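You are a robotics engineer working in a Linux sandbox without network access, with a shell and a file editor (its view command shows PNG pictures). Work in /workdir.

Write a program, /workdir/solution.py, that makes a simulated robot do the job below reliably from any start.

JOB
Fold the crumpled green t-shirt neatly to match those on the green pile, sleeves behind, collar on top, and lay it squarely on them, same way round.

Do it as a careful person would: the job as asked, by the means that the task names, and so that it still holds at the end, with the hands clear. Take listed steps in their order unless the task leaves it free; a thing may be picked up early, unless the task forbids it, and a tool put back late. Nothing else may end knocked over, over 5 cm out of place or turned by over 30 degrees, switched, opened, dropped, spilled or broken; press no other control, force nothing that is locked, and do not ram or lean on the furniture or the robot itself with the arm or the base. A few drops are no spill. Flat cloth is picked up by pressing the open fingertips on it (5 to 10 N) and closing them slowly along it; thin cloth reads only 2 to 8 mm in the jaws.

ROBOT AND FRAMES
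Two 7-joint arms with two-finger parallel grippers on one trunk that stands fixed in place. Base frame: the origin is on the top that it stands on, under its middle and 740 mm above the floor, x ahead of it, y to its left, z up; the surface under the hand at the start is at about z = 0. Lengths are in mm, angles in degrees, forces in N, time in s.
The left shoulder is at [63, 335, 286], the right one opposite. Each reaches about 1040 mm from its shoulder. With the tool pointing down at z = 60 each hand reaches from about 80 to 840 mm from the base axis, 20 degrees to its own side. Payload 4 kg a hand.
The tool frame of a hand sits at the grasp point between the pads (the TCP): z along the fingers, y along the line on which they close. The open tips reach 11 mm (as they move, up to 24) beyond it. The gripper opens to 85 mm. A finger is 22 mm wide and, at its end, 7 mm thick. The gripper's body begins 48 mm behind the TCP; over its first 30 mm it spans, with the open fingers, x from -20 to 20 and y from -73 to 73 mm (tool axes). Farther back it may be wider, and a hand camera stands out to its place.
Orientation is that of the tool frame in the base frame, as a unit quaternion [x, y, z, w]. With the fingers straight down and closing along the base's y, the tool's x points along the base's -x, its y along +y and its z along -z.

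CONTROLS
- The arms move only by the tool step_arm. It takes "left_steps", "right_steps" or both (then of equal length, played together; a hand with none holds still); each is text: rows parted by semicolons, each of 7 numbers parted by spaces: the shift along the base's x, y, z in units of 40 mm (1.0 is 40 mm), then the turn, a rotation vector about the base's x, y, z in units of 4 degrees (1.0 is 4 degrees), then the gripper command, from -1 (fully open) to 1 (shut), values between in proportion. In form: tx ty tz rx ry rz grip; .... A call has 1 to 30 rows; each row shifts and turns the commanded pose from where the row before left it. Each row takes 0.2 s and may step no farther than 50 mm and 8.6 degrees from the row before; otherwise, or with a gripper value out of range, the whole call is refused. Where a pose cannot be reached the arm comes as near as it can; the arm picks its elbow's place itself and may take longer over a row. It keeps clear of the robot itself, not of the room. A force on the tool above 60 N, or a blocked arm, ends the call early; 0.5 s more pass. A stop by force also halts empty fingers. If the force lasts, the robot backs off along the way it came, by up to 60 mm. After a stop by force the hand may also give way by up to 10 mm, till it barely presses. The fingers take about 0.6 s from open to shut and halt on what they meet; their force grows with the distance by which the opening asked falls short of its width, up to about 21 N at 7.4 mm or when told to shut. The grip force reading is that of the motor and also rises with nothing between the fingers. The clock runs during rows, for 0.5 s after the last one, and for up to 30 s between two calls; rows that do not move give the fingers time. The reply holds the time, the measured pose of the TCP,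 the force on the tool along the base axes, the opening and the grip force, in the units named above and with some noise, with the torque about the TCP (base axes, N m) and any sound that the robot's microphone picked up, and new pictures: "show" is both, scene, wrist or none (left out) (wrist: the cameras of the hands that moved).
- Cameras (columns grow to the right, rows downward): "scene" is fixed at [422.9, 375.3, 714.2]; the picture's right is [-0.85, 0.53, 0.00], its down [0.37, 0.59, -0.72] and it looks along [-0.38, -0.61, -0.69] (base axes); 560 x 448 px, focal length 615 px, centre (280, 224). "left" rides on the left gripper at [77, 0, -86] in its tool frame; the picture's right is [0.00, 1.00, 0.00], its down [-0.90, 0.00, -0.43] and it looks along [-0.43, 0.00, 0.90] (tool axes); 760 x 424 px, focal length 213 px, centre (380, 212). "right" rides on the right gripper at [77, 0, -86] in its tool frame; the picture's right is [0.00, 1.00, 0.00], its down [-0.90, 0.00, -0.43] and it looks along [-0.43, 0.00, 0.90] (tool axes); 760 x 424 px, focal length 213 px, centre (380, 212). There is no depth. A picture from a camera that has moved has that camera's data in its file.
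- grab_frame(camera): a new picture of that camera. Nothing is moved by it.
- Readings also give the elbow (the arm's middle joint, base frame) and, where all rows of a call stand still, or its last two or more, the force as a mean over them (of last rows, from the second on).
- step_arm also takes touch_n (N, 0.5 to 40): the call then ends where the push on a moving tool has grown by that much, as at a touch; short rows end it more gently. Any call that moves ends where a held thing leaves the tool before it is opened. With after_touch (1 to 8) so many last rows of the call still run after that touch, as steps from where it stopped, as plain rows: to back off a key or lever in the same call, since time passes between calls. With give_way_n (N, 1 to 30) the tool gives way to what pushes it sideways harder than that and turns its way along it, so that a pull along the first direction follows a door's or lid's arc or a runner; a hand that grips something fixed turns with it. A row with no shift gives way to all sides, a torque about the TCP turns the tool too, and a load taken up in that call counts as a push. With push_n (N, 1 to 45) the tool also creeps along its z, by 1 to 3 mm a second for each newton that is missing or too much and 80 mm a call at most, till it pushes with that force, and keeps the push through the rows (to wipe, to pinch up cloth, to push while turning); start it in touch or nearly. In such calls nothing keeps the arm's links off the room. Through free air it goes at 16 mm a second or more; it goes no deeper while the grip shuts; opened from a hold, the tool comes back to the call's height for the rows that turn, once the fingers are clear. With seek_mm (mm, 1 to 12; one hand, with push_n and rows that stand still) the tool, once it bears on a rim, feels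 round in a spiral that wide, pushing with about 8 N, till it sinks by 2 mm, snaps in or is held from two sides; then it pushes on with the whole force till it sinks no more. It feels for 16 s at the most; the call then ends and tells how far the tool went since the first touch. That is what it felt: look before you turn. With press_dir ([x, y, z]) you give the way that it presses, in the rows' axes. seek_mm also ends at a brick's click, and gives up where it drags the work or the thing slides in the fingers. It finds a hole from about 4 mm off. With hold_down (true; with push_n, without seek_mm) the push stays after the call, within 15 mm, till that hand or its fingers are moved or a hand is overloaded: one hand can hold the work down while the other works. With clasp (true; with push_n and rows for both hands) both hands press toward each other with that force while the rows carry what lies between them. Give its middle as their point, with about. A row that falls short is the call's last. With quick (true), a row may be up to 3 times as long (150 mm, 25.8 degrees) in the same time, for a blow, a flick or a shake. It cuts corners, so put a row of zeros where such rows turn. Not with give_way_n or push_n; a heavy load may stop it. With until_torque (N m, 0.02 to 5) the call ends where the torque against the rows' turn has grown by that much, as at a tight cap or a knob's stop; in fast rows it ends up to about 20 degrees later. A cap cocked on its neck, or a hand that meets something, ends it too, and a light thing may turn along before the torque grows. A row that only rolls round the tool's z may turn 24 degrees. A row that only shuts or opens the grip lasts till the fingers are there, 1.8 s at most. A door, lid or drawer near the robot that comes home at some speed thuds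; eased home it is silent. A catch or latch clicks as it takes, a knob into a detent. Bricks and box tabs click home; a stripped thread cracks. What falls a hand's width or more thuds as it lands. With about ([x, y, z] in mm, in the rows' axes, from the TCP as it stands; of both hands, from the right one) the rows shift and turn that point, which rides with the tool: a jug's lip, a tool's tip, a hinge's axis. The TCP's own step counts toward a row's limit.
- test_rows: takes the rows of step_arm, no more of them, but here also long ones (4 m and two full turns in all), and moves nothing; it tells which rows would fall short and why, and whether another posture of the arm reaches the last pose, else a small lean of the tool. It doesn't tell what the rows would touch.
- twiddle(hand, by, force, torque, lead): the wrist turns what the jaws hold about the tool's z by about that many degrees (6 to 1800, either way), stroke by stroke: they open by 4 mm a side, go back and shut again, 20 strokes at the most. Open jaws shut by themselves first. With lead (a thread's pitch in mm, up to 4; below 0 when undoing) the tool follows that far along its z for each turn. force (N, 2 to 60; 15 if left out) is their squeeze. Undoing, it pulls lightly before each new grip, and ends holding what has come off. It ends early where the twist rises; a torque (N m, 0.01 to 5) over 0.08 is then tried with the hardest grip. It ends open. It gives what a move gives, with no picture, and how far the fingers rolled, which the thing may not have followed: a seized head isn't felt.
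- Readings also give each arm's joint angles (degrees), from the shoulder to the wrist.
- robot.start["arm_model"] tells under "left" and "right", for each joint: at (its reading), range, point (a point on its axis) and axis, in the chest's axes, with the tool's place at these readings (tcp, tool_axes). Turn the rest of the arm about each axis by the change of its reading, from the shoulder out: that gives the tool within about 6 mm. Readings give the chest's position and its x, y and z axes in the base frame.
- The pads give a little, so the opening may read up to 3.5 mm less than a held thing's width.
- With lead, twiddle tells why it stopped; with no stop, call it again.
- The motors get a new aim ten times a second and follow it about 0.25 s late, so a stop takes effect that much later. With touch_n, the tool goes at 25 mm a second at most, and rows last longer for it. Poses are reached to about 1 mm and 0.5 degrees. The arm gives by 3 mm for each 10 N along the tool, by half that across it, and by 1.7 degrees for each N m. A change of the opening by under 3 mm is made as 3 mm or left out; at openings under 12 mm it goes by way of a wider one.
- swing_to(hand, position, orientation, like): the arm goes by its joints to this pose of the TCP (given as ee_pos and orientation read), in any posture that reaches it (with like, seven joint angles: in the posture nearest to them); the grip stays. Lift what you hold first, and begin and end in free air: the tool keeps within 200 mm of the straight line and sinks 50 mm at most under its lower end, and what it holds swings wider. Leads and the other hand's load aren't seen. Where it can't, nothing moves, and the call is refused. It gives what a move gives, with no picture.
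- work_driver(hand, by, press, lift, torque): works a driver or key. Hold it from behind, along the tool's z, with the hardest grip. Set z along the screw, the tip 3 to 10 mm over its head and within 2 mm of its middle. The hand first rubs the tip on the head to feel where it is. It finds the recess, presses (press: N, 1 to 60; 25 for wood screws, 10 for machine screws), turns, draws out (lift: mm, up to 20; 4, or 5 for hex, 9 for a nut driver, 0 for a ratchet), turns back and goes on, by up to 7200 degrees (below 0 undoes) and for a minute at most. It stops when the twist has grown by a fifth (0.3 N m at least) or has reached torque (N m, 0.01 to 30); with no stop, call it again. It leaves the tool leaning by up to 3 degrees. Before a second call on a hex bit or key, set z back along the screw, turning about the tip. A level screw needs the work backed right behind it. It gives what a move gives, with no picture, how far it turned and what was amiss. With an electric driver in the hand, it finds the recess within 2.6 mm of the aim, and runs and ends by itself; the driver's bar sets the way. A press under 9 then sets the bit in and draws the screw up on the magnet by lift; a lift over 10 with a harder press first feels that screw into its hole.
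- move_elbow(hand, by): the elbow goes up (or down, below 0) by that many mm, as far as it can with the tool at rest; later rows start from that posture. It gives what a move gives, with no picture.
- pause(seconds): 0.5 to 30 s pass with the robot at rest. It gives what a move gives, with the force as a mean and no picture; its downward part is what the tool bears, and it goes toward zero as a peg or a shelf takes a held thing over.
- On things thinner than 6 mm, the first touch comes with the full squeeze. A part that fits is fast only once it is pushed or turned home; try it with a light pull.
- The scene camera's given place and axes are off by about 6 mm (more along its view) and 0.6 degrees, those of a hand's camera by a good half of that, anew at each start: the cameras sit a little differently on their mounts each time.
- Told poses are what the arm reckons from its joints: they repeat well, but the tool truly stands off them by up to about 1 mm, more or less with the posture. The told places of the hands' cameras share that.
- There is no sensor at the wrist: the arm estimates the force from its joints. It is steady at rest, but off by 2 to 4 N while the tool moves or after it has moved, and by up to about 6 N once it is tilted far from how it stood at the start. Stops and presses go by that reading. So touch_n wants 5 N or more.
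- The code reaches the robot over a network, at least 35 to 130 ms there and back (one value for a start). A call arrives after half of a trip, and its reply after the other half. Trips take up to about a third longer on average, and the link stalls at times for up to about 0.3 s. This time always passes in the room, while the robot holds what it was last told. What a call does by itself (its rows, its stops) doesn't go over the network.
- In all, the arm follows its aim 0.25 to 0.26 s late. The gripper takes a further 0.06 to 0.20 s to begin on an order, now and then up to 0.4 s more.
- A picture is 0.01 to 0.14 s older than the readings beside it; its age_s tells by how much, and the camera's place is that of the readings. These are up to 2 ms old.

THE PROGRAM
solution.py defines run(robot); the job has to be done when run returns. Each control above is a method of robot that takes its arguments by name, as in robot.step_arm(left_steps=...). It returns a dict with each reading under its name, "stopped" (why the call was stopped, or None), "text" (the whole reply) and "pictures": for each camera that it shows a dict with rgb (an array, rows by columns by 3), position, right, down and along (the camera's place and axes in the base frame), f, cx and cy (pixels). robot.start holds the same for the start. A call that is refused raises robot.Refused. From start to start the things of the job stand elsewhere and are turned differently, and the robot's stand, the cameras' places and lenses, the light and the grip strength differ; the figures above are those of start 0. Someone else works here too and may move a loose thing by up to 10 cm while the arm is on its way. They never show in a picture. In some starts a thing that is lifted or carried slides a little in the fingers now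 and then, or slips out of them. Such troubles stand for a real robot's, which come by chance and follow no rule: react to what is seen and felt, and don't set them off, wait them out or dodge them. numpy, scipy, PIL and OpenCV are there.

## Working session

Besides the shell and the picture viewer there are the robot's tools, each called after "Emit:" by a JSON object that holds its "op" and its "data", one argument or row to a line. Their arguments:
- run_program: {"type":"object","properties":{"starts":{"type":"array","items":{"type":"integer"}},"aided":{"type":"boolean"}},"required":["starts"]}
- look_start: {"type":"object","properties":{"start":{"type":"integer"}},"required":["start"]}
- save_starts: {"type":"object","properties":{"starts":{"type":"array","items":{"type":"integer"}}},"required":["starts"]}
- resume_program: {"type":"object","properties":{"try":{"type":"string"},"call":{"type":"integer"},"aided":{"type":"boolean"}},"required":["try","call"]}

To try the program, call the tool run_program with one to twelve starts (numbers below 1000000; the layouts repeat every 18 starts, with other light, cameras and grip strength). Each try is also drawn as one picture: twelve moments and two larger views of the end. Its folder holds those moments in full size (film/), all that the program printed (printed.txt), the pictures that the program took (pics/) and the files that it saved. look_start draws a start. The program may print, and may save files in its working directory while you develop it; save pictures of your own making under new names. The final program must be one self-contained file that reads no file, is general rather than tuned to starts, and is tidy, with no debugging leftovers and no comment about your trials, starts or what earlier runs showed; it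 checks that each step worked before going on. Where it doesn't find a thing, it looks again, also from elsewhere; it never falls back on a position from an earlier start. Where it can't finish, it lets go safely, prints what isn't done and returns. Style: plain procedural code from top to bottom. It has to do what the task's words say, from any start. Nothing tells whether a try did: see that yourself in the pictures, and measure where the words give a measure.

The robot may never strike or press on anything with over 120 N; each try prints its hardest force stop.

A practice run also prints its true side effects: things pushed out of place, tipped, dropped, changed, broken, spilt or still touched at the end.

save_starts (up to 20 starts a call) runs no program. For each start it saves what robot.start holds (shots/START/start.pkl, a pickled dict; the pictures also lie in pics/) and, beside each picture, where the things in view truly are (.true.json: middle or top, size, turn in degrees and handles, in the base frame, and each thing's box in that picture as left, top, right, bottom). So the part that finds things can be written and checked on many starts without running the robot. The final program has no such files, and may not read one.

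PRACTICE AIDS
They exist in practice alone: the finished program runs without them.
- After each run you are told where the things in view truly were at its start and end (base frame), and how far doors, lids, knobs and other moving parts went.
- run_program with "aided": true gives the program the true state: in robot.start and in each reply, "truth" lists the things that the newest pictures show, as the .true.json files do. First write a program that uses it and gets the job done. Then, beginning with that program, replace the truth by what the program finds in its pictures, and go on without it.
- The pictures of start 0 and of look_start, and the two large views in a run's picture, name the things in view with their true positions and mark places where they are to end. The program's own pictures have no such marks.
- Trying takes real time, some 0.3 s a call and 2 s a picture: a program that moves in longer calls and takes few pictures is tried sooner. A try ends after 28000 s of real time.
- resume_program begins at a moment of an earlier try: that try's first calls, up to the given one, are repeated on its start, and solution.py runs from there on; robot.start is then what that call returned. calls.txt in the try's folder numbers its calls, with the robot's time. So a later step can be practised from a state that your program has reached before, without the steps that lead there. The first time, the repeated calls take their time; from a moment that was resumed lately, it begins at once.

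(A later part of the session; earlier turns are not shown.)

```bash
cd /workdir; cat sol/d_fold.py
```

```text
# ---------------------------------------------------------------- folding

def fold_route(poses, line, land, lean):
    """Stations that carry the held edge over a fold line, given as a pose whose axis points to that edge.

    The hands tip over with the cloth: early where that takes an arm toward its own side, else late.
    """
    out = heading(line[2])
    stations = []
    for t in np.arange(1, 7) / 6:
        stations.append({})
        for h, p in poses.items():
            radius = local(line, p["tip"][:2])[0]
            xy = p["tip"][:2] - out * radius * (1 - math.cos(math.pi * t))
            z = 6 + (land - 6) * t + (3 + 0.8 * radius) * math.sin(math.pi * t)
            share = t ** (2.5 ** (out[1] * SIDE[h]))
            yaw = p["yaw"] + 2 * t * wrap(line[2] + 180 - p["inward"])
            stations[-1][h] = to(xy, z, yaw, p["lean"] * (1 - share) + (p["wanted"] + out * lean) * share, speed=25)
    return with_release(stations, dict.fromkeys(HANDS, -out))


def fold_over(choices, line, land, leans, thickness=HOLDING):
    """Folds the cloth over a line with the best of these holds."""
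    if not perform(choose(choices, lambda held, lean: fold_route(held, line, land, lean), leans), thickness):
        raise Trouble("the hands cannot reach the edge that is to be folded")


def outline_with(folded, half, length=LENGTH):
    """The shirt's outline with these sides folded in, and folded to this length."""
    return np.c_[OUTLINE[:, 0].clip(0, length), OUTLINE[:, 1].clip(-half if -1 in folded else -999, half if 1 in folded else 999)]


def check(pose, outline, what, least_fit):
    """Looks whether the shirt has this outline, wherever it lies; gives its patch and its pose."""
    views, shirt = look()
    shift = GRID[shirt].mean(axis=0) - GRID[drawn(placed(pose, outline))].mean(axis=0)
    pose, fit = settle(shirt, closed(outline), pose + (*shift, 0))
    share = overlap(shirt, placed(pose, outline))
    note("CHECK", what, pose, round(fit, 2), round(share, 3), widths(shirt, pose))
    snap(f"{what} {fit:.2f} {share:.3f}", views, 4, None, [placed(pose, closed(outline))])
    if share < 0.88 or fit < least_fit:
        raise Trouble(what + " did not come out right")
    return shirt, pose


def fold_side(shirt, pose, side, half):
    """Folds a side in, one hand at the cuff and one at the hem."""
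    out = pose[2] + 90 * side
    cuff, hem = (edge_along(shirt, placed(pose, (u, 0)), heading(out)) for u in (118, LENGTH - 27))
    choices = []
    for h, k in OTHER.items():
        choices += combined({h: [hold for lean in (0, 15) for hold in holds(h, (cuff, out + 180), 19, lean * heading(pose[2]))],
                             k: [hold for skew in (0, 15, 30) for hold in holds(k, (hem, out + 180 + side * skew), 19, cost=skew)]})
    fold_over(choices, np.array([*placed(pose, (100, side * (half + 2))), out - 2 * side]), 14, (32, 22, 12))


def ends_of(shirt, pose, direction):
    """For each hand, the point of the narrowed shirt's far (direction 0) or near end (180) on that hand's side."""
    return {h: edge_along(shirt, placed(pose, (140, 62 * SIDE[h])), heading(pose[2] + direction), 300) for h in HANDS}


def far_holds(shirt, pose):
    """The ways in which both hands can hold the far end of the narrowed shirt, leaning apart."""
    return combined({h: [hold for skew in (0, 25) for lean in (10, 20) for hold in
                         holds(h, (edge, pose[2] + 180 + skew * SIDE[h]), 22, lean * heading(pose[2] - 90 * SIDE[h]), cost=skew)]
                     for h, edge in ends_of(shirt, pose, 0).items()})


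def fold_in_half(shirt, pose):
    """Lays the hem, with the sides that lie on it, just behind the shoulders."""
    middle = local(pose, [edge for direction in (0, 180) for edge in ends_of(shirt, pose, direction).values()])[:, 0].mean()
    fold_over(far_holds(shirt, pose), np.array([*placed(pose, (middle + 15, 0)), pose[2]]), 22, (22, 12), 2.1)


def slide_out(shirt, pose, distance):
    """Draws the folded shirt away from the robot by its fold."""
    def route(poses, _):
        stations = [{h: to(p["tip"][:2] + distance * t * heading(pose[2]), z, lean=p["lean"], speed=15) for h, p in poses.items()} for t, z in ((0.2, 20), (1, 8))]
        return with_release(stations, dict.fromkeys(HANDS, heading(pose[2])), 18, 18)

    if not perform(choose(far_holds(shirt, pose), route)):
        raise Trouble("the hands cannot reach the folded shirt")


def find_pile_again():
    """Measures the pile anew, since it may have been moved."""
    pile = measure_pile(S["pile"]["pose"][:2])
    if pile:
        S["pile"] = pile
    else:
        look()
        find_pile(pictures())
    S["pile height"] = felt_height(S["pile"]["pose"][:2], S["pile"]["top"])


def fold(shirt, pose):
    """Folds the flat shirt to the size of the pile; gives its pose."""
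    length, half = S["pile"]["size"] * (1, 0.5)
    folded = []
    for side in (1, -1):
        fold_side(shirt, pose, side, half)
        folded.append(side)
        shirt, pose = check(pose, outline_with(folded, half), "a side fold", 0.6)
    fold_in_half(shirt, pose)
    return check(pose, outline_with(folded, half, length + 8), "the last fold", 0.85)[1]


# ---------------------------------------------------------------- onto the pile

def stack_route(poses, package, hang, leans):
    """Stations that lift the folded shirt by its shoulders and lay it on the pile, turned over.

    Each hand has two leans for the pile: one toward the other hand, and one back toward the fold.
    """
    pile, top = S["pile"]["pose"], S["pile height"]
    turn = wrap(pile[2] + 180 - package[2])
    held = {h: local(package, p["tip"][:2]) for h, p in poses.items()}
    stations = [{h: to(placed(package, (u + along * hang, v)), up * hang, speed=25) for h, (u, v) in held.items()}
                for along, up in ((0.1, 0.35), (0.4, 0.8), (0.8, 1.15))]
    stations.append({h: to(z=top + hang + 45, rows=3) for h in HANDS})
    way = [(hang / 2, hang + 45, 0.2), (hang + 8, hang + 45, 0.6), (hang + 8, hang, 0.6)]
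    way += [(hang * (1 - math.sin(a)), 17 + (hang - 19) * math.cos(a), 0.6 + 0.8 * a / math.pi) for a in np.radians([20, 40, 55, 70, 82, 90])]
    for along, z, t in way:
        stations.append({})
        for h, p in poses.items():
            xy = placed(pile, held[h] * (1, -1) + (along + 2, 0))
            lean = placed((0, 0, pile[2]), (min(t * leans[h][1], 32), SIDE[h] * leans[h][0]))
            edge = 11 * abs(pointing(tilt_at(h, {"tip": np.array([*xy, top + z]), "lean": lean})) @ (*heading(pile[2] + 90), 0))
            stations[-1][h] = to(xy, top + z + edge, untwisted(h, xy, p["yaw"] + turn, 157), lean, speed=30 if z > hang else 20, rows=2)
    return with_release(stations, dict.fromkeys(HANDS, -heading(pile[2])), 55, 36)


def plan_stack(shirt, pose, half_span):
    """Plans to take the folded shirt by shoulders and hem together, the hands nearly upright, and to lay it on the pile."""
    flat = local(pose, GRID[shirt])
    low, high = flat.min(axis=0), flat.max(axis=0)
    package = np.array([*placed(pose, (low + high) / 2), pose[2]])
    options, hang = {h: [] for h in HANDS}, LENGTH - 41 - (high[0] - low[0])
    for h, skew, lean in itertools.product(HANDS, (0, 15), (0, 10)):
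        grip, inward = placed(package, ((high[0] - low[0]) / 2 - hang, half_span * SIDE[h])), pose[2] - skew * SIDE[h]
        edge = edge_along(shirt, grip, -heading(inward)) - 3 * heading(inward)
        bite = np.linalg.norm(grip - edge) + 2
        tilt = math.degrees(7 / (bite + 16))  # the outer finger is on the table when the inner one is on all the layers
        found = holds(h, (edge, inward), bite, lean * heading(inward - 90 * SIDE[h]), tilt, skew / 3)
        options[h] += [hold for hold in found if np.linalg.norm(hold["lean"]) < 16 and in_reach(h, opened(hold, 0)["tip"], hold["lean"])]
    leans = [{"left": (left, back), "right": (right, 28)} for back in (28, 48, 10, 0) for left, right in ((10, 10), (22, 0), (0, 22), (36, 0))]
    return choose(combined(options), lambda held, lean: stack_route(held, package, hang, lean), leans)


def stack(pose):
    """Lays the folded shirt on the pile; where it lies too near the robot for that, it is drawn out first."""
    find_pile_again()
    length, half = S["pile"]["size"] * (1, 0.5)
    for distance in (110, 0):
        shirt, pose = check(pose, outline_with((1, -1), half, length + 8), "the folded shirt", 0.85)
        if any(perform(plan_stack(shirt, pose, half_span), 4.5) for half_span in (68, 74)):
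            return
        if distance:
            slide_out(shirt, pose, distance)
    raise Trouble("the hands cannot both reach the pile")


def smooth():
    """Strokes the slack out of the shirt's chest toward the collar, too lightly to shift the pile."""
    pile = S["pile"]["pose"]
    h = nearer_hand(pile)
    start, end = placed(pile, [(-48, 0), (-76, 0)])
    z = S["pile height"] + 15 + touch_height(upright((0, 0), 0), 85)
    travel(aside({h: upright(start, z + 70, 180 + wrap(pile[2] - 180))}))
    move([{h: to(z=z, speed=15)}, {h: to(z=z, rows=2)}, {h: to(end, speed=6)}, {h: to(end, rows=2)}, {h: to(z=z + 70)}])


def inspect():
    """Checks that the shirt lies smoothly on the pile, within its edges, with the print where the pile has it."""
    pile = S["pile"]
    views, top = look_closely(pile["pose"][:2])
    green = green_map(views, top - 14)[0]
    patch = max(patches(green) or [green], key=lambda patch: (patch & pile["mask"]).sum())
    white = print_on(views, patch, top)
    snap("end", views, top - 14, patch, [placed(pile["pose"], np.array([(1, 1), (1, -1), (-1, -1), (-1, 1), (1, 1)]) * pile["size"] / 2)])
    if not 8 < top - pile["top"] < 45 or len(white) < 0.6 * len(pile["print"]):
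        note("INSPECT", top, pile["top"], len(white), len(pile["print"]))
        raise Trouble("the shirt does not lie face up on the pile")
    flat = local(pile["pose"], GRID[patch])
    overhang = max((abs(flat) - pile["size"] / 2).max(), (np.ptp(flat, axis=0) - pile["size"]).max())
    shift = local(pile["pose"], white.mean(axis=0)) - local(pile["pose"], pile["print"].mean(axis=0))
    note("INSPECT", top, pile["top"], len(white), len(pile["print"]), "overhang", round(overhang), "shift", shift, "creased", round(creased(views, pile["pose"], top), 3))
    if overhang > 22 or abs(shift).max() > 28:
        raise Trouble("the shirt does not lie squarely on the pile")
    if creased(views, pile["pose"], top) > 0.015:
        raise Trouble("the shirt does not lie smoothly on the pile")


# ---------------------------------------------------------------- the job

def put_down():
    """Lets go of the shirt, if it is held: where it is if that is low over the table, else on a free lane."""
    high = [h for h in HANDS if holding(h) and S["pose"][h]["tip"][2] > 45]
    high = sorted(high, key=lambda h: abs(S["pose"][h]["tip"][1] - S["middle"]))[:1]
    free = [h for h in HANDS if h not in high]
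    play([{h: to(gap=max(30, S["pose"][h]["gap"]), rows=4) for h in free}, {h: to(z=max(S["pose"][h]["tip"][2], 180)) for h in free}])
    for h in free:
        untwist(h)
    for h in high:
        stations = drag_route(h)[1:]
        poses = aside({h: arrived(S["pose"][h], stations[0][h])}, stations)
        move([{h: to(z=max(S["pose"][h]["tip"][2], 300))}])
        travel(poses)
        carry_and_release(stations)


def take_off_pile():
    """Pinches up a shirt that lies badly on the pile, and draws it out on the table."""
    pile = S["pile"]
    h = nearer_hand(pile["pose"])
    for xy in placed(pile["pose"], [(0, 0), (45, 45), (-45, -45), (45, -45), (-45, 45)]):
        travel(aside({h: dict(upright(xy, pile["top"] + 110), gap=50)}))
        move([{h: to(z=pile["top"] + 45)}])
        play([{h: to(z=pile["top"] - 15, speed=5)}], touch_n=6)
        z = S["pose"][h]["tip"][2] - touch_height(upright(xy, 0), 50)
        play([{h: to(z=z, gap=0, rows=6)}, {h: to(rows=3)}, {h: to(z=z + 60, speed=15)}])
        if holding(h):
            put_down()
            return
    raise Trouble("the shirt was not found")


def fetch():
    """Makes sure that the shirt lies on the table."""
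    try:
        look()
    except Trouble:
        take_off_pile()


def begin(robot):
    S.update(robot=robot, reply=robot.start, chest=np.array(robot.start["chest position"]), missed=[])
    S["model"] = {h: {key: np.array(value, float) for key, value in robot.start["arm_model"][h].items()} for h in HANDS}
    S["pose"] = {h: dict(measured(h), gap=gap(h)) for h in HANDS}
    S["middle"] = np.mean([S["pose"][h]["tip"][1] for h in HANDS])


def run(robot):
    begin(robot)
    for attempt in range(ATTEMPTS):
        try:
            if attempt:
                put_down()
            if "spot" in S:
                fetch()
            else:
                survey()
            stack(fold(*spread(attempt > 0)))
            smooth()
            inspect()
            print("The shirt is folded and lies on the pile.")
            return
        except (Trouble, robot.Refused) as trouble:
            note("TROUBLE", trouble)
            print("Starting over:", trouble)
    try:
        put_down()
    except (Trouble, robot.Refused):
        play([dict.fromkeys(HANDS, to(gap=85, rows=4))])
    print("Not done: the shirt is not folded on the pile.")
```

```bash
cd /workdir; cat sol/a_motion.py
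```

```text
"""Fold the crumpled green t-shirt and lay it on the green pile.

The shirt is hung from its far ends until its sleeves show, spread face down with the collar toward
the robot, folded in at both sides and then in half, lifted by its shoulders and laid face up on the pile.
Lengths are in mm and angles in degrees, in the base frame.
"""
import itertools
import math

import cv2
import numpy as np
from scipy import ndimage as ndi
from scipy.optimize import least_squares, minimize
from scipy.spatial.distance import cdist
from scipy.spatial.transform import Rotation as Rot

HANDS = ("left", "right")
SIDE = {"left": 1, "right": -1}
OTHER = {"left": "right", "right": "left"}
SHOULDER = {h: np.array([61.0, 333.0 * SIDE[h], 286.0]) for h in HANDS}
UPPER_ARM, FOREARM, HAND = 421.0, 314.0, 309.5
TIP = 24.5  # the shut fingertips reach this far beyond the TCP
HOLDING = 0.7  # least opening that shows cloth in the jaws
LOOK_HEIGHT = 400.0
ATTEMPTS = 8

S = {}  # the robot, its last reply, the commanded poses and what has been found


class Trouble(Exception):
    """A step did not work; the shirt has to be looked at anew."""


# ---------------------------------------------------------------- geometry

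def unit(v):
    v = np.asarray(v, float)
    return v / max(np.linalg.norm(v), 1e-9)


def heading(angle):
    return np.array([math.cos(math.radians(angle)), math.sin(math.radians(angle))])


def bearing(v):
    return math.degrees(math.atan2(v[1], v[0]))


def wrap(angle):
    return (angle + 180) % 360 - 180


def placed(pose, points):
    """Points of a frame with the pose (x, y, angle), in the base frame."""
    return np.asarray(pose[:2]) + np.asarray(points, float) @ np.array([heading(pose[2]), heading(pose[2] + 90)])


def local(pose, points):
    """Points of the base frame, in the frame with this pose."""
    return (np.asarray(points, float) - pose[:2]) @ np.array([heading(pose[2]), heading(pose[2] + 90)]).T


# ---------------------------------------------------------------- the arms
# A hand's pose is the place of its shut fingertips, its yaw and its lean. At yaw 0 the fingers close
# along y with the camera toward -x. The lean is a level vector, in degrees, that swings the tips its way.

# Spheres (x, y, z from the fingertips, radius) that cover a hand and its camera.
HAND_SPHERES = np.array([(0, 0, -15, 16), (0, 0, -60, 36), (0, 30, -100, 30), (0, -30, -100, 30), (77, 25, -115, 25),
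                         (77, -25, -115, 25)] + [(0, 0, -back, 44) for back in range(135, 340, 50)], float)


def rotation(vector):
    return cv2.Rodrigues(np.asarray(vector, float))[0]


def rotation_vector(turn):
    axis = np.array([turn[2, 1] - turn[1, 2], turn[0, 2] - turn[2, 0], turn[1, 0] - turn[0, 1]]) / 2
    return unit(axis) * math.atan2(np.linalg.norm(axis), (np.trace(turn) - 1) / 2)


def attitude(yaw, lean):
    """The tool's axes, as columns."""
    return rotation(np.radians([lean[1], -lean[0], 0])) @ rotation([0, 0, math.radians(yaw)]) * (-1, 1, -1)


def pointing(lean):
    angle = math.hypot(*lean)
    share = math.sin(math.radians(angle)) / max(angle, 1e-9)
    return np.array([lean[0] * share, lean[1] * share, -math.cos(math.radians(angle))])


def azimuth(h, p):
    return bearing(np.asarray(p[:2]) - SHOULDER[h][:2])


def elbow_over(h, wrist):
    """The elbow in the plain posture, where it stands highest."""
    x, y, z = wrist - SHOULDER[h]
    d, level = math.hypot(x, y, z), math.hypot(x, y)
    slope = math.asin(z / d) - math.acos(max(-1, min(1, (d * d + FOREARM ** 2 - UPPER_ARM ** 2) / (2 * d * FOREARM))))
    return wrist - FOREARM * np.array([x / level * math.cos(slope), y / level * math.cos(slope), math.sin(slope)])


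def in_reach(h, tip, lean, margin=0.0):
    axis = pointing(lean)
    wrist = tip - (HAND + TIP) * axis
    if not 258 + margin < math.dist(wrist, SHOULDER[h]) < 712 - margin:
        return False
    elbow = elbow_over(h, wrist)
    bend = math.degrees(math.acos((wrist - elbow) @ axis / (FOREARM + 1e-6)))
    tipped_back = (SHOULDER[h] - elbow)[:2] @ heading(azimuth(h, wrist))
    return bend < 105 - margin / 4 and tipped_back < (max(25, lookup(S["walls"], SHOULDER[h][:2]) - 130) if "walls" in S else 25)


def reach_lean(h, tip, wanted):
    """The lean nearest to the wanted one with which the arm reaches the tip; None if there is none."""
    outward = heading(azimuth(h, tip))
    for extra in sorted(range(-50, 91), key=abs):
        if in_reach(h, tip, wanted + extra * outward):
            return wanted + extra * outward
    return None


def tilt_at(h, pose):
    lean = reach_lean(h, pose["tip"], pose["lean"])
    return pose["lean"] if lean is None else lean


def level_lean(h, xy, yaw, wanted=0.0):
    """Like reach_lean at the table, but only about the closing line, which keeps both fingertips down."""
    for angle in sorted(range(-55, 56), key=lambda a: abs(a - wanted)):
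        if all(in_reach(h, np.array([*xy, z]), angle * heading(yaw), 6) for z in (0, 50)):
            return angle * heading(yaw)
    return None


def spheres(h, tip, axes, wrist, elbow):
    """Spheres (x, y, z, radius) that cover an arm."""
    joints = np.array([wrist, elbow, SHOULDER[h], SHOULDER[h] * (1, 1, 0)])
    links = (joints[:3, None] + np.diff(joints, axis=0)[:, None] * np.linspace(0.15, 1, 6)[:, None]).reshape(-1, 3)
    return np.c_[np.vstack([tip + HAND_SPHERES[:, :3] @ axes.T, links]), np.r_[HAND_SPHERES[:, 3], np.full(len(links), 47)]]


def off_walls(arm):
    """How far an arm stays from the walls and from whatever may be mounted on them."""
    return (lookup(S["walls"], arm[:, :2]) - arm[:, 3] - 18 * (arm[:, 2] > 150)).min() if "walls" in S else 100.0


def off_trunk(arm):
    """How far an arm stays from the post between the arms, and its hand from its own base."""
    return min((np.hypot(arm[:, 0], arm[:, 1]) - arm[:, 3]).min() - 30, cdist(arm[:8, :3], arm[-6:, :3]).min() - 85)


def apart(left, right):
    return (cdist(left[:, :3], right[:, :3]) - left[:, None, 3] - right[:, 3]).min()


def plain_arm(h, pose):
    """The spheres of an arm that holds this pose in the plain posture, and its own leeway there."""
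    lean = reach_lean(h, pose["tip"], pose["lean"])
    if lean is None:
        return None, -100.0
    axes = attitude(pose["yaw"], lean)
    wrist = pose["tip"] - (HAND + TIP) * axes[:, 2]
    arm = spheres(h, pose["tip"], axes, wrist, elbow_over(h, wrist))
    twist = abs(pose["yaw"] - azimuth(h, pose["tip"]) - 180)
    return arm, min(off_walls(arm), off_trunk(arm), 2 * (170 - twist))


def leeway(poses):
    """How far the arms in these poses stay from each other, the walls, the trunk and the wrists' stops."""
    (left, own_left), (right, own_right) = (plain_arm(h, poses[h]) for h in HANDS)
    return -100.0 if left is None or right is None else min(own_left, own_right, apart(left, right))


def leeway_along(poses, stations):
    """The least leeway of the arms as they go from these poses through these stations."""
    least = leeway(poses)
    for station in stations:
        poses = {h: arrived(poses[h], station[h]) if h in station else poses[h] for h in HANDS}
        least = min(least, leeway(poses))
        if least < -20:
            break
    return least


def linkage(h, joints):
    """At these joint angles: a point on each joint's axis, those axes, the TCP and the tool's axes."""
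    model = S["model"][h]
    turn, shift, points, axes = np.eye(3), S["chest"], [], []
    for axis, point, angle in zip(model["axis"], model["point"], np.radians(joints - model["at"])):
        points.append(turn @ point + shift)
        axes.append(turn @ axis)
        turn = turn @ rotation(axis * angle)
        shift = points[-1] - turn @ point
    return np.array(points), np.array(axes), turn @ model["tcp"] + shift, turn @ model["tool_axes"].T


def postures(h, rows):
    """The arm's spheres after each of these rows: it follows them with the least turn of its joints."""
    joints = np.array(S["reply"][h + "_joint angles"])
    points, axes, tcp, tool = linkage(h, joints)
    goal, wanted, arms = tcp, tool, []
    for row in rows:
        count = 1 + int(max(np.linalg.norm(row[:3]), np.linalg.norm(row[3:6]) / 2) * 1.5)
        for _ in range(count):
            goal, wanted = goal + 40 * row[:3] / count, rotation(np.radians(4 * row[3:6] / count)) @ wanted
            jacobian = np.c_[np.cross(axes, tcp - points) / 300, axes].T
            miss = np.r_[(goal - tcp) / 300, rotation_vector(wanted @ tool.T)]
            step = np.degrees(jacobian.T @ np.linalg.solve(jacobian @ jacobian.T + 1e-4 * np.eye(6), miss))
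            joints = np.clip(joints + step, *S["model"][h]["range"].T)
            points, axes, tcp, tool = linkage(h, joints)
        arms.append(spheres(h, tcp + TIP * tool[:, 2], tool, points[5], points[3]))
    S["predicted"] = dict(S.get("predicted", {}), **{h: joints})
    return arms


def clears_walls(rows):
    """Whether the arms, elbows and all, keep off the walls through these rows, or at least come no nearer."""
    for h, part in rows.items():
        room = [off_walls(arm) for arm in postures(h, [np.zeros(7), *part])]
        if min(room) < min(3, room[0] - 3):
            note("   WALL", h, round(room[0]), round(min(room)), int(np.argmin(room)), len(room))
            return False
    return True


def gap(h):
    return S["reply"][h + "_finger_gap"]


def measured(h):
    reply = S["reply"]
    axes = Rot.from_quat(reply[h + "_orientation"]).as_matrix()
    lean = unit(axes[:2, 2]) * math.degrees(math.acos(np.clip(-axes[2, 2], -1, 1)))
    tip = np.array(reply[h + "_ee_pos"]) + TIP * axes[:, 2]
    yaw = bearing((attitude(0, lean).T @ axes[:, 0]) * [1, -1, 1])
    joints = reply[h + "_joint angles"]
    guess = azimuth(h, tip) + 180 - SIDE[h] * joints[6]
    return {"tip": tip, "yaw": guess + wrap(yaw - guess), "lean": lean, "tilt": lean}


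def to(xy=None, z=None, yaw=None, lean=None, gap=None, speed=45.0, rows=1):
    """A waypoint; what is left out stays as it is. The speed is in mm a row."""
    return {"xy": xy, "z": z, "yaw": yaw, "lean": lean, "gap": gap, "speed": speed, "rows": rows}


def arrived(pose, point):
    xy = pose["tip"][:2] if point["xy"] is None else point["xy"]
    z = pose["tip"][2] if point["z"] is None else point["z"]
    goal = {key: pose[key] if point[key] is None else point[key] for key in ("yaw", "lean", "gap")}
    return dict(goal, tip=np.array([*xy, z], float), lean=np.array(goal["lean"], float))


def leg(h, start, goal, count):
    """The rows that take a hand from one pose to the next, and the pose reached."""
    rows, last = [], start
    off = start["tilt"] - tilt_at(h, start)
    for t in np.arange(1, count + 1) / count:
        pose = {key: start[key] + (goal[key] - start[key]) * t for key in ("tip", "yaw", "lean", "gap")}
        pose["tilt"] = tilt_at(h, pose) + off * (1 - t)
        shift = pose["tip"] - last["tip"] - TIP * (pointing(pose["tilt"]) - pointing(last["tilt"]))
        turn = rotation_vector(attitude(pose["yaw"], pose["tilt"]) @ attitude(last["yaw"], last["tilt"]).T)
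        rows.append(np.array([*(shift / 40), *(np.degrees(turn) / 4), np.clip(1 - pose["gap"] / 42.5, -1, 1)]))
        last = pose
    return rows, last


def rows_for(stations):
    """The rows that take the hands through these stations in step, and the poses at their end."""
    poses = {h: S["pose"][h] for h in HANDS if any(h in station for station in stations)}
    rows = {h: [] for h in poses}
    for station in stations:
        goals = {h: arrived(poses[h], station.get(h, to())) for h in poses}
        count = max(max(point["rows"], math.ceil(np.linalg.norm(goals[h]["tip"] - poses[h]["tip"]) / point["speed"]))
                    for h, point in station.items())
        for _ in range(8):
            legs = {h: leg(h, poses[h], goals[h], count) for h in poses}
            worst = max(max(np.linalg.norm(r[:3]) / 1.24, np.linalg.norm(r[3:6]) / 2.12) for part, _ in legs.values() for r in part)
            if worst <= 1:
                break
            count = math.ceil(count * min(worst, 2))
        for h in poses:
            rows[h] += legs[h][0]
            poses[h] = legs[h][1]
    return rows, poses


def as_steps(rows):
    return {h + "_steps": "; ".join(" ".join(f"{x:.5f}" for x in row) for row in part) for h, part in rows.items()}


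def play(stations, show=None, **options):
    """Moves the hands through these stations, each a waypoint by hand; tells whether they got to the end."""
    rows, poses = rows_for(stations)
    if not clears_walls(rows):
        for h in rows:
            if S["pose"][h]["tip"][2] > 150 and S["pose"][h]["gap"] > 0:
                untwist(h)
        rows, poses = rows_for(stations)
        if not clears_walls(rows):
            raise Trouble("an arm would have come too near a wall")
    total = max(len(part) for part in rows.values())
    for first in range(0, total, 30):
        if show and first + 30 >= total:
            options["show"] = show
        S["reply"] = S["robot"].step_arm(**as_steps({h: part[first:first + 30] for h, part in rows.items()}), **options)
        log("call")
        if S["reply"]["stopped"] or "out of reach" in S["reply"]["text"]:
            if "touch_n" not in options: note("SHORT", {h: np.round(poses[h]["tip"]) for h in poses}, extra())
            for h in poses:
                S["pose"][h] = dict(measured(h), gap=S["pose"][h]["gap"])
            return False
    for h in poses:
        off = np.linalg.norm(linkage(h, S["predicted"][h])[0][3] - linkage(h, np.array(S["reply"][h + "_joint angles"]))[0][3])
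        if off > 25: note("ELBOW OFF", h, round(off), S["predicted"][h], S["reply"][h + "_joint angles"])
    S["pose"].update(poses)
    return True


def move(stations, show=None):
    if not play(stations, show):
        raise Trouble(S["reply"]["stopped"] or "a pose was out of reach")


def untwist(h):
    """Swings an arm whose joints have drifted back into its plain posture; the hand must be in free air."""
    reply, pose = S["reply"], S["pose"][h]
    joints = reply[h + "_joint angles"]
    if abs(joints[2]) > 20 or abs(joints[4]) > 20 or joints[5] < 0:
        toward = azimuth(h, pose["tip"])
        plain = [-SIDE[h] * toward, 15, 0, joints[3], 0, abs(joints[5]), SIDE[h] * wrap(toward + 180 - pose["yaw"])]
        try:
            S["reply"] = S["robot"].swing_to(hand=h, position=reply[h + "_ee_pos"], orientation=reply[h + "_orientation"], like=plain)
        except S["robot"].Refused as e:
            note("REFUSED", e)
            return
        log("swing")
        S["pose"][h] = dict(measured(h), gap=pose["gap"])


def passable(stations):
    """Whether the arms can follow these stations from where they are, by their model and by the robot's own test."""
    if not clears_walls(rows_for(stations)[0]):
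        return False
    rows = {}
    for h in HANDS:
        rows[h], pose = [], S["pose"][h]
        for station in stations[:30]:
            part, pose = leg(h, pose, arrived(pose, station.get(h, to())), max(1, 30 // len(stations)))
            rows[h] += part
    try:
        text = S["robot"].test_rows(**as_steps(rows))["text"]
    except S["robot"].Refused as e:
        note("REFUSED", e)
        return True
    if "fall short" in text: note("   test_rows", len(stations), text[:160].replace("\n", " "))
    return "fall short" not in text


def swing(start, goal):
    """Stations between two poses of both hands, which wheel round each other instead of passing close."""
    ends = []
    for poses in (start, goal):
        left, right = poses["left"]["tip"][:2], poses["right"]["tip"][:2]
        ends.append(np.array([*((left + right) / 2), np.linalg.norm(left - right) / 2, 90 + wrap(bearing(left - right) - 90)]))
    count = 3 + int(abs(ends[1][3] - ends[0][3]) // 25)
    stations = []
    for t in np.arange(1, count + 1) / count:
        x, y, half, angle = ends[0] + (ends[1] - ends[0]) * t
        mix = {h: {key: start[h][key] + (goal[h][key] - start[h][key]) * t for key in ("tip", "yaw", "lean")} for h in HANDS}
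        stations.append({h: to((x, y) + SIDE[h] * half * heading(angle), mix[h]["tip"][2], mix[h]["yaw"], mix[h]["lean"]) for h in HANDS})
    return stations


def way_to(goal, straight=True):
    """Stations through the air to these poses, by way of each hand's own side if the straight way is tight."""
    def ways():
        if straight:
            yield swing(S["pose"], goal)
        for y in (150, 260):
            via = {h: arrived(S["pose"][h], to((400, S["middle"] + y * SIDE[h]), 260, 180, (0, 0))) for h in HANDS}
            for half in (via, dict(S["pose"], left=via["left"]), dict(S["pose"], right=via["right"])):
                yield swing(S["pose"], half) + (swing(half, via) if half is not via else []) + swing(via, goal)

    wanted, tried = min(25, leeway(S["pose"]) - 3, leeway(goal) - 3), []
    for way in ways():
        tried.append((leeway_along(S["pose"], way) - 500 * (not clears_walls(rows_for(way)[0])), way))
        if tried[-1][0] >= wanted:
            break
    return max(tried, key=lambda item: item[0])[1]


def travel(poses, show=None):
    """Takes both hands through the air to these poses."""
    for attempt in range(3):
        stations = way_to(poses, attempt == 0)
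        for h in HANDS:
            stations[-1][h]["gap"] = poses[h]["gap"]
        if play(stations, show):
            return
        if S["reply"]["stopped"]:
            break
    raise Trouble("the arms could not get where they had to")


def upright(xy, z, yaw=180.0):
    """The pose of an open hand that points straight down."""
    return {"tip": np.array([*xy, z], float), "yaw": yaw, "lean": np.zeros(2), "gap": 85.0}


def aside(poses, stations=()):
    """Adds a pose for the idle hand, if there is one, that keeps it out of the other's way."""
    if len(poses) == 2:
        return poses
    h = OTHER[next(iter(poses))]
    options = []
    for angle, radius in itertools.product(range(0, 91, 15), (280, 380)):
        idle = upright(SHOULDER[h][:2] + radius * heading(SIDE[h] * angle), 300, 180.0 + SIDE[h] * angle)
        both = dict(poses, **{h: idle})
        options.append((min(leeway_along(both, stations), 60) - 0.03 * np.linalg.norm(idle["tip"] - S["pose"][h]["tip"]), both))
    return max(options, key=lambda option: option[0])[1]
```

```bash
cd /workdir; cat sol/c_task.py
```

```text
# ---------------------------------------------------------------- looking

def nearer_hand(xy):
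    return "right" if xy[1] < 0 else "left"


def look_with(h, xy, z):
    """The view of one hand from above a place."""
    travel(aside({h: upright(xy, z)}), show="wrist")
    return pictures([h])


def look_closely(centre):
    """Two views of a place from either side, and the height of the cloth there."""
    h = nearer_hand(centre)
    views = look_with(h, centre + (10, 45), 290)
    move([{h: to(centre + (10, -45))}], show="wrist")
    views += pictures([h])
    untwist(h)
    return views, print_height(views, centre)


def measure_pile(centre):
    """Looks closely at a green patch; gives the pile's place, size, height and print, if that is what it is."""
    views, top = look_closely(centre)
    pile = pile_in(views, top - 12)
    note("pile", top, pile and (pile["pose"], pile["size"]))
    snap("pile", views, top - 12, pile and pile["mask"])
    return pile and dict(pile, top=top, print=print_on(views, pile["mask"], top))


def find_pile(views):
    """Tries the green patches of these views, the squarest first."""
    green = patches(green_map(views, 45)[0], 8000)
    for patch in sorted(green, key=lambda patch: -patch.sum() / box_of(patch)[1].prod()):
        pile = measure_pile(GRID[patch].mean(axis=0))
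        if pile:
            S["pile"] = pile
            return [other for other in green if other is not patch]
    raise Trouble("the green pile was not found")


def look_round():
    """Turns both hands on the spot and calibrates their cameras on the way; gives the first and the last views."""
    first, views = dict(S["pose"]), []
    S["mount errors"] = dict.fromkeys(HANDS, np.zeros(6))
    for share, lean in ((1, 0), (0.67, 0), (0.33, 10), (0, 25), (0, 0)):
        move([{h: to(z=LOOK_HEIGHT + share * (p["tip"][2] - LOOK_HEIGHT), yaw=180 + share * (p["yaw"] - 180), lean=(lean, 0), gap=85)
               for h, p in first.items()}], show="wrist")
        views += pictures()
    S["mount errors"] = mount_errors(views)
    return remounted(views[:2] + views[-2:], S["mount errors"])


def survey():
    """Maps the table, finds the pile and picks the place where the shirt is to be spread."""
    views = look_round()
    S["table hue"] = {h: table_hue(picture) for h, picture in views[-2:]}
    map_table(views)
    heaps = find_pile(views)
    map_room(heaps[0] if heaps else S["pile"]["mask"], [S["pile"]["mask"]])
    pick_spot()


def pick_spot():
    """Picks the pose, collar toward the robot, in which the flat shirt has room and the hands reach what they fold."""
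    needs = [(S["room"], beads(closed(OUTLINE), 30)[0], 60, 6), (GRID[..., 0], [(0, 0)], 270, 0.1), (S["walls"], OUTLINE[[0, -1]], 92, 20)]
    for h in HANDS:
        needs.append((S["low"][h], np.array([(20, 62), (118, 217), (360, 147), (LENGTH, 62)]) * (1, SIDE[h]), 5, 2))
    cost, spot = min((best_spot(angle, needs) for angle in (0, -4, 4, -8, 8)), key=lambda spot: spot[0] + abs(spot[1][2]))
    if "spot" not in S or shortfall(S["spot"][None, :2], S["spot"][2], needs)[0] > cost + 15:
        note("spot", spot, round(cost))
        S["spot"], S["middle"] = spot, spot[1]


def look():
    """Looks down on the work place with both hands; gives the views and the shirt's patch."""
    centre = placed(S["spot"], (195, 0))
    for shift in ((0, 0), (-90, 0), (90, 0), (0, -200), (0, 200)):
        travel({h: upright(centre + shift + (0, 150 * SIDE[h]), LOOK_HEIGHT) for h in HANDS}, show="wrist")
        views = pictures()
        truth()
        for h in HANDS:
            untwist(h)
        green, seen = green_map(views, 4)
        S["things"] = np.where(seen, bare_and_taken(views)[1], S["things"])
        found = patches(green, 6000)
        loose = [patch for patch in found if (patch & S["pile"]["mask"]).sum() < 0.2 * S["pile"]["mask"].sum()]
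        loose = loose or patches(green & ~behind_pile(views), 12000)
        if loose and seen[ndi.binary_dilation(loose[0], iterations=3)].mean() > 0.99:
            map_room(loose[0], [S["pile"]["mask"]] + [patch for patch in found if not (patch & loose[0]).any()])
            return views, loose[0]
    raise Trouble("the shirt was not found")


# ---------------------------------------------------------------- taking hold and letting go

def holds(h, tip, bite, lean=(0, 0), tilt=2.5, cost=0.0):
    """The poses in which a hand can hold the cloth so far in from a tip, its outer finger the lower one."""
    edge, inward = tip[:2]
    xy = edge + (bite - 2) * heading(inward)
    room = lookup(S["room"], placed((*xy, inward), [(-30, 0), (-13, 0), (17, 0)])).min()
    poses = []
    for yaw in inward + 90 + 180 * np.arange(-3, 5):
        level = level_lean(h, xy, yaw, lean @ heading(yaw)) if abs(yaw - azimuth(h, xy) - 180) < 165 else None
        if level is not None and room > 10 and all(np.linalg.norm(xy - at) > 30 for at in S["missed"]):
            poses.append({"tip": np.array([*xy, 0.0]), "yaw": yaw, "lean": level + tilt * heading(inward), "gap": 0.0, "inward": inward,
                          "width": bite + 9, "wanted": np.asarray(lean, float), "cost": cost + max(0, 25 - room)})
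    return poses


def opened(pose, height):
    """The pose of a hand that stands open over its hold, at this height; an idle hand's stays as it is."""
    if "inward" not in pose:
        return pose
    return arrived(pose, to(pose["tip"][:2] - (pose["width"] / 2 - 2) * heading(pose["inward"]), pose["tip"][2] + height, gap=pose["width"]))


def combined(options):
    """Every way to pick one of its holds for each hand."""
    return [dict(zip(options, chosen)) for chosen in itertools.product(*options.values())]


def choose(choices, route, variants=(None,)):
    """Of these holds and the variants of a route, the best that the arms can do: (poses, stations), or None."""
    plans = []
    for held in choices:
        if leeway({h: opened(p, 60) for h, p in aside(held).items()}) > 5:
            for rank, variant in enumerate(variants):
                stations = route(held, variant)
                poses = aside(held, stations)
                room = leeway_along(poses, stations)
                awkward = np.mean([0.2 * np.linalg.norm(p["lean"]) + p["cost"] for p in held.values()])
                if room > 10:
                    plans.append((8 * rank + awkward - min(room, 45), poses, stations))
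                if room > 45:
                    break
    for cost, poses, stations in sorted(plans, key=lambda plan: plan[0])[:40]:
        above = way_to({h: opened(p, 100) for h, p in poses.items()})
        if passable(above + [{h: to(p["tip"][:2], p["tip"][2]) for h, p in poses.items()}] + stations):
            note("   chosen", len(plans), round(cost), round(leeway_along(poses, stations)), [(round(p["yaw"]), p["lean"]) for p in poses.values()])
            return poses, stations
    note("   no plan", len(plans), len(choices))
    return None


def touch_height(pose, width):
    """The height of a pose at which the lower of the open fingers meets what the cloth lies on."""
    x, y, z = attitude(pose["yaw"], pose["lean"])[2]
    drawn_back = 57 * (0.9956 - math.sqrt(1 - (width / 114 - 0.094) ** 2))
    return pose["tip"][2] + z * drawn_back + 11 * abs(x) + (width / 2 + 5) * abs(y)


def felt_height(xy, guess):
    """The height at which the fingers touch the cloth at a place."""
    h = nearer_hand(xy)
    travel(aside({h: dict(upright(xy, guess + 50), gap=40)}))
    move([{h: to(z=guess + 18)}])
    if play([{h: to(z=guess - 25, speed=5)}], touch_n=6):
        raise Trouble("the fingers did not touch the pile")
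    height = S["pose"][h]["tip"][2] - touch_height(dict(S["pose"][h], tip=np.zeros(3)), 40)
    move([{h: to(z=guess + 120, lean=(0, 0))}])
    note("felt", height, guess)
    return height


def nip(poses, thickness=HOLDING):
    """Takes hold of the cloth's edge: the inner finger stays on the cloth while the outer one sweeps toward it.

    A hand that has less than this thickness in its jaws tries again, wider and lower.
    """
    hands = [h for h in HANDS if "inward" in poses[h]]
    inward = {h: heading(poses[h]["inward"]) for h in hands}
    travel({h: opened(p, 100) for h, p in poses.items()})
    for more in (0, 4, 8):
        ends = {h: poses[h]["tip"][:2] + more * inward[h] for h in hands}
        width = {h: poses[h]["width"] + 1.75 * more for h in hands}
        move([{h: to(ends[h] - (width[h] / 2 - 2) * inward[h], poses[h]["tip"][2] + 32, gap=width[h]) for h in hands}])
        pressing = hands
        while pressing and not play([{h: to(z=touch_height(poses[h], width[h]) - 1 - more / 4, speed=6) for h in pressing}], touch_n=14):
            pressing = [h for h in pressing if f"({h} hand)" not in (S["reply"]["stopped"] or f"({h} hand)")]
        rise = {h: touch_height(poses[h], 4) - touch_height(poses[h], width[h]) + 0.8 for h in hands}
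        play([{h: to(ends[h], S["pose"][h]["tip"][2] + rise[h], poses[h]["yaw"] + 2, gap=0, rows=5) for h in hands},
              {h: to(yaw=poses[h]["yaw"], rows=3) for h in hands}, {h: to(z=S["pose"][h]["tip"][2] + 16, rows=2) for h in hands}])
        hands = [h for h in hands if not holding(h) or (gap(h) < thickness and more < 8)]
        if not hands:
            S["missed"] = []
            return
        note("MISSED NIP", hands, [gap(h) for h in hands])
        move([{h: to(z=S["pose"][h]["tip"][2] - 8, gap=width[h], rows=3) for h in hands}])
    S["missed"] += [poses[h]["tip"][:2] for h in hands]
    raise Trouble("the fingers did not catch the cloth")


def holding(h):
    return S["pose"][h]["gap"] == 0 and gap(h) >= HOLDING


def carry(stations):
    """Moves the hands that hold the cloth, and checks that they still do."""
    move(stations)
    if not all(holding(h) for h in stations[0]):
        raise Trouble("the cloth slipped out of the fingers")


def with_release(stations, ways, brush=28, opening=14):
    """Adds four stations: the fingers open a little, stroke the held edge down these ways, and lift off."""
    rise, wide = 0.4 * (opening - 14), max(opening, 30)
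    steps = ((3, rise, 1, opening, 3), (brush, rise + 2, 1, opening, 3), (brush, 40, 0.7, wide, 1), (brush, 85, 0.4, wide, 1))
    return stations + [{h: to(last["xy"] + along * ways[h], last["z"] + up, None, share * np.asarray(last["lean"]), width, rows=rows)
                        for h, last in stations[-1].items()} for along, up, share, width, rows in steps]


def carry_and_release(stations):
    carry(stations[:-4])
    S["let go"] = [(S["pose"][h]["tip"][:2], gap(h)) for h in stations[0]]
    if not play(stations[-4:]):
        play([dict.fromkeys(stations[-1], to(gap=30, rows=3)), {h: to(z=point["z"]) for h, point in stations[-1].items()}])
    for h in stations[0]:
        if abs(S["reply"][h + "_joint angles"][4]) > 100:  # a wrist that has flipped over can be swung back only while it is nearly straight
            play([{h: to(z=S["pose"][h]["tip"][2] + 40)}])
            untwist(h)


def perform(plan, thickness=HOLDING):
    """Carries out what was chosen; tells whether there was a plan at all."""
    if plan:
        nip(plan[0], thickness)
        carry_and_release(plan[1])
    return bool(plan)


# ---------------------------------------------------------------- spreading the shirt

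def drag_route(h):
    """Stations that let the shirt hang from one hand and then draw it out along a free lane."""
    lane = [(u, v) for u in range(-250, 251, 50) for v in (-70, 70)]
    needs = [(S["room"], lane, 60, 1), (S["high"][h], [(-300 * SIDE[h], 0)], -30, 1), (GRID[..., 0], lane, 300, 0.02)]
    needs += [(S["low"][k], [(250 * SIDE[k], 0)], 40, 2) for k in HANDS] + [(S["room"], [(295 * SIDE[h], 0)], 60, 1)]
    spot = min((best_spot(angle, needs) for angle in (90, 80, 100, 70, 110)), key=lambda spot: spot[0])[1]
    way = [(0, 540), (-300, 540), (-295, 465), (-170, 395), (30, 210), (235, 25), (260, 12)]
    points = [(placed(spot, (u * SIDE[h], 0)), z) for u, z in way]
    stations = [{h: to(z=220)}] + [{h: to(xy, z, azimuth(h, xy) + 180, (0, 0))} for xy, z in points]
    return with_release(stations, {h: heading(90 * SIDE[h])}, 15)


def drag_out(tips):
    """Hangs the shirt from the first of these tips that its hand can take, and draws it out toward that hand's side."""
    for h, tip in tips:
        note("drag_out", h, tip)
        if perform(choose(combined({h: holds(h, tip, 22)}), lambda held, stations: stations, [drag_route(h)])):
            return True
    return False


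def far_tips(tips, origin):
    """The tips, those that are sharp and far from a point first, each with the nearer hand and then the other."""
    tips = sorted(tips, key=lambda tip: 250 * tip[2] - np.linalg.norm(tip[0] - origin))
    return [(h, tip) for tip in tips for h in sorted(HANDS, key=lambda h: np.linalg.norm(tip[0] - SHOULDER[h][:2] - (200, 0)))]


def lay_run(shape):
    """How far the hands go as they lay down cloth of this shape."""
    return min(shape[:, 0].max() + 25 + shape[:, 0].min() / 4, 400)


def lay_spots(span, shape, turns):
    """Where the shirt could be laid from two hands, turned so far from the work pose, best first: (pose, the hands' places in it).

    The shape is that of the cloth as it will lie, trailing along the pose's axis.
    """
    near = -np.linalg.norm(GRID - placed(S["spot"], (LENGTH - 45, 0)), axis=2)
    spots = []
    for turn in turns:
        ends = {h: np.array([0, span / 2 * SIDE[h] * (1 if abs(turn) < 90 else -1)]) for h in HANDS}
        needs = [(S["room"], beads(closed(shape), 40)[0], 30, 3), (S["room"], list(ends.values()), 55, 4)]
        needs += [(S["low"][h], [ends[h]], 20, 2) for h in HANDS] + [(S["high"][h], [ends[h] + (lay_run(shape), 0)], 15, 2) for h in HANDS]
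        cost, spot = best_spot(S["spot"][2] + turn, needs + [(near, [(shape[0, 0], 0)], 0, 0.04 * (abs(turn) < 90))])
        spots.append((cost + 0.4 * min(abs(turn), 90), spot, ends))
    return [spot[1:] for spot in sorted(spots, key=lambda spot: spot[0]) if spot[0] < 110]


def untwisted(h, xy, yaw, most=135):
    """The nearest yaw that twists the wrist by no more than so much at this place."""
    return np.clip(yaw, azimuth(h, xy) + 180 - most, azimuth(h, xy) + 180 + most)


def lay_route(poses, spot, ends, shape):
    """Stations that lift the shirt, carry it round and lay it out; what stands out ahead of the hands is set straight down."""
    hang, ahead, run = shape[:, 0].max(), -shape[:, 0].min(), lay_run(shape)
    pair = [poses["left"]["tip"][:2] - poses["right"]["tip"][:2], placed(spot, ends["left"]) - placed(spot, ends["right"])]
    turn = wrap(bearing(pair[1]) - 90) - wrap(bearing(pair[0]) - 90)
    lifted = {h: dict(p, tip=np.array([*p["tip"][:2], hang + 115]), lean=np.zeros(2)) for h, p in poses.items()}
    way = [(run, hang + 115), (run, hang + 35), (run / 2, (hang + ahead) / 2 + 12), (20, ahead + 22), (0, ahead / 2 + 14), (0, 10)]
    stations = []
    for u, z in way:
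        stations.append({})
        for h, p in poses.items():
            xy = placed(spot, ends[h] + (u, 0))
            stations[-1][h] = to(xy, z, untwisted(h, xy, p["yaw"] + turn), (0, 0), speed=35, rows=2)
    start = {h: arrived(lifted[h], stations[0][h]) for h in HANDS}
    stations = [{h: to(z=hang + 115, lean=(0, 0)) for h in HANDS}] + swing(lifted, start) + stations
    return with_release(stations, {h: SIDE[h] * unit(pair[1]) for h in HANDS}, 18)


def draw_taut():
    """Lifts the shirt over the work place and parts the hands till it pulls; gives their distance with it just taut."""
    carry([{h: to(z=380, lean=(0, 0)) for h in HANDS}])
    line = S["pose"]["left"]["tip"][:2] - S["pose"]["right"]["tip"][:2]
    span, goal = np.linalg.norm(line), {}
    for h in HANDS:
        xy = placed(S["spot"], (170, SIDE[h] * span / 2))
        goal[h] = arrived(S["pose"][h], to(xy, yaw=untwisted(h, xy, S["pose"][h]["yaw"] - wrap(bearing(line) - 90))))
    stations = swing(S["pose"], goal)
    if leeway_along(S["pose"], stations) > 10 and passable(stations):
        carry(stations)
    left, right = (S["pose"][h]["tip"][:2] for h in HANDS)

    def parted(width, speed):
        return [{h: to((left + right) / 2 + SIDE[h] * width / 2 * unit(left - right), speed=speed) for h in HANDS}]

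    widths = [w for w in range(500, int(span), -20) if leeway_along(S["pose"], parted(w, 5)) > 10]
    if widths:
        play(parted(widths[0], 5), touch_n=5)
        span = max(span, 0.88 * np.linalg.norm(S["pose"]["left"]["tip"] - S["pose"]["right"]["tip"]))
        carry(parted(span, 30))
    return span


def hanging_shape(span):
    """Roughly how the shirt will lie when two unknown points that far apart are held."""
    ahead, hang, half = (80, 290, 130) if span > 350 else (0, 370, 190)
    return np.array([(hang, -half), (0, -span / 2 - 20), (-ahead, 0), (0, span / 2 + 20), (hang, half)])


def lay_out(tips, turns, span=None, shape=None):
    """Lifts the shirt by a tip for each hand and lays it down; tells whether it did. Without a span, the hands feel for it."""
    def routes(span):
        form = hanging_shape(span) if shape is None else shape
        return [lambda held, spot=spot, ends=ends: lay_route(held, spot, ends, form) for spot, ends in lay_spots(span, form, turns)]

    line = tips["left"][0] - tips["right"][0]
    options = combined({h: holds(h, tips[h], 22) for h in HANDS}) if abs(wrap(bearing(line) - 90)) < 120 else []
    plan = choose(options, lambda held, route: route(held), routes(span or np.linalg.norm(line) - 35))
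    if not plan:
        return False
    nip(plan[0])
    span = span or draw_taut()
    for route in routes(span):
        stations = route(S["pose"])
        if leeway_along(S["pose"], stations) > 5 and passable(stations):
            note("lay_out", [p["xy"] for p in stations[-5].values()], "span", round(np.linalg.norm(line)), round(span), [gap(h) for h in HANDS])
            carry_and_release(stations)
            return True
    raise Trouble("there is no way to lay the shirt down")


def open_up(tips):
    """Lays the shirt out by two sharp tips far apart, avoiding what was just held: a thick wad, or the same two."""
    def worth(pair):
        held = [[(np.linalg.norm(tip[0] - at), thick) for at, thick in S["let go"] if len(S["let go"]) == 2] for tip in pair]
        again = all(any(distance < 130 for distance, _ in found) for found in held)
        wads = sum(distance < 60 and thick > 3.05 for found in held for distance, thick in found)
        return np.linalg.norm(pair[0][0] - pair[1][0]) - 400 * (pair[0][2] + pair[1][2]) - 170 * wads - 250 * again

    pairs = [pair for pair in itertools.combinations(tips, 2) if np.linalg.norm(pair[0][0] - pair[1][0]) > 230]
    for pair in sorted(pairs, key=worth, reverse=True)[:3]:
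        pair = sorted(pair, key=lambda tip: -tip[0][1])
        if any(lay_out(dict(zip(HANDS, order)), (0, -15, 15, -30, 30, -50, 50, 180, -155, 155)) for order in (pair, pair[::-1])):
            return True
    return False


def sleeve_ends(shirt, pose, face_up):
    """The tips of the sleeves, each for the hand on whose side it belongs with the shirt face down."""
    sides = {h: -SIDE[h] if face_up else SIDE[h] for h in HANDS}
    return {h: corner(shirt, pose, SLEEVE_END * (1, side), (-0.15, side)) for h, side in sides.items()}


def lay_by_sleeves(tips):
    span = min(np.linalg.norm(tips["left"][0] - tips["right"][0]) - 10, 2 * SLEEVE_END[1] - 35)
    return lay_out(tips, (0, -10, 10, -20, 20), span, OUTLINE - (SLEEVE_END[0], 0))


def pull_hem(shirt, pose, peel):
    """Draws the shirt smooth and onto the work place by its hem; peeling it back first turns the shoulders out."""
    points = GRID[shirt]
    flat = local(pose, points)
    skirt = flat[:, 0] > SKIRT[0, 0]
    corners = {h: tip_toward(points[skirt], flat[skirt] @ unit((1, SIDE[h])))[0] for h in HANDS}
    across = unit(corners["left"] - corners["right"])
    outward = bearing(across) - 90
    edges = {h: edge_along(shirt, corners[h] - 24 * SIDE[h] * across - 40 * heading(outward), heading(outward)) for h in HANDS}
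    ends = {h: placed(S["spot"], (LENGTH - 18, (HALF_WIDTH - 23) * SIDE[h])) for h in HANDS}
    turn = wrap(S["spot"][2] - outward)
    radius = min(LENGTH - 18 - flat[:, 0].min(), 262)
    early = max(0.1, 1 - 45 / np.linalg.norm(sum(ends[h] - edges[h] for h in HANDS) / 2 + 18 * heading(outward)))
    way = [(0, early / 4, 50), (0, early, 45)]
    if peel:
        way += [(back, early, z) for back, z in ((90, 120), (radius, radius + 18), (radius + 55, radius + 12), (radius - 20, radius), (100, 130))]

    def route(poses, _):
        stations = [{h: to(p["tip"][:2] + (ends[h] - p["tip"][:2]) * t - back * heading(outward + turn), z, p["yaw"] + turn * t, (0, 0), speed=25)
                     for h, p in poses.items()} for back, t, z in way + [(0, 0.5 + early / 2, 42), (0, 1, 8)]]
        return with_release(stations, dict.fromkeys(HANDS, heading(S["spot"][2])), 18)

    note("pull_hem", edges, peel)
    return perform(choose(combined({h: holds(h, (edges[h], outward + 180), 19) for h in HANDS}), route))


def sleeves_out(shirt, pose):
    """How far out the shorter sleeve reaches."""
    flat = local(pose, GRID[shirt])
    return min(flat[:, 1].max(), -flat[:, 1].min())


def spread(anew):
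    """Works on the shirt till it lies flat and face down on the work place; gives its patch and its pose.

    When it is to be spread anew, the shirt is moved at least once, however it lies.
    """
    done, S["let go"] = [], []
    while True:
        views, shirt = look()
        pick_spot()
        skirt, skirt_fit = max((find_line(shirt, line) for line in SKIRTS), key=lambda fit: fit[1])
        yoke, yoke_fit = find_line(shirt, YOKE)
        pose = yoke if yoke_fit > 0.84 else skirt if skirt_fit > 0.9 and sleeves_out(shirt, skirt) > 170 else find_shirt(shirt)
        tips = tips_of(shirt)
        note("SPREAD", done[-1:], pose, "skirt", round(skirt_fit, 2), skirt, "yoke", round(yoke_fit, 2), yoke, "area", shirt.sum() * 4, [g for _, g in S["let go"]])
        snap(f"{done[-1:]} A {shirt.sum() * .004:.0f}", views, 4, None, [] if pose is None else [placed(pose, closed(OUTLINE))], [e[0] for e in tips])
        if pose is not None:
            flat = local(pose, GRID[shirt])
            top_edge = flat[abs(flat[:, 1]) < 20, 0].min(initial=LENGTH)
            face_up = (local(pose, print_on(views, shirt, 4))[:, 0] > top_edge + 55).sum() > 25
            if skirt_fit > 0.8 and not face_up and abs(wrap(skirt[2] - S["spot"][2])) < 25 and sleeves_out(shirt, skirt) > 170:
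                whole = settle(shirt, closed(OUTLINE), skirt)[0]
                off = local(S["spot"], placed(skirt, (LENGTH, 0))) - (LENGTH, 0)
                note("   flat?", overlap(shirt, placed(whole, OUTLINE)), off, sleeves_out(shirt, skirt), whole, S["spot"])
                rim = placed(whole, OUTLINE)
                in_place = -20 < off[0] < 45 and abs(off[1]) < 30 and lookup(S["room"], rim).min() > 18 and lookup(S["walls"], rim).min() > 80
                if in_place and lies_flat(shirt, whole) and (done or not anew):
                    return shirt, whole
                if off[0] < -12 and done[-2:] != ["hem"] * 2 and pull_hem(shirt, skirt, yoke_fit < 0.84):
                    done.append("hem")
                    continue
        if len(done) >= 16:
            raise Trouble("the shirt could not be spread")
        if pose is not None and done[-6:].count("sleeves") < 3:
            sleeves = sleeve_ends(shirt, pose, face_up)
            note("   up", face_up, sleeves)
            if lay_by_sleeves(sleeves):
                done.append("sleeves")
                continue
            if drag_out(sorted(sleeves.items(), key=lambda item: np.linalg.norm(item[1][0] - SHOULDER[item[0]][:2]))):
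                done += ["drag"] * 2
                continue
        wide = shirt.sum() * CELL ** 2 > 52000 and done[-3:] != ["open"] * 3 and done[-1:] != ["drag"]
        if (wide or done[-2:] == ["drag"] * 2) and open_up(tips):
            done.append("open")
        elif drag_out(far_tips(tips, S["let go"][0][0] if done[-1:] == ["drag"] else GRID[shirt].mean(axis=0))):
            done.append("drag")
        else:
            raise Trouble("no tip of the shirt is within reach")
```

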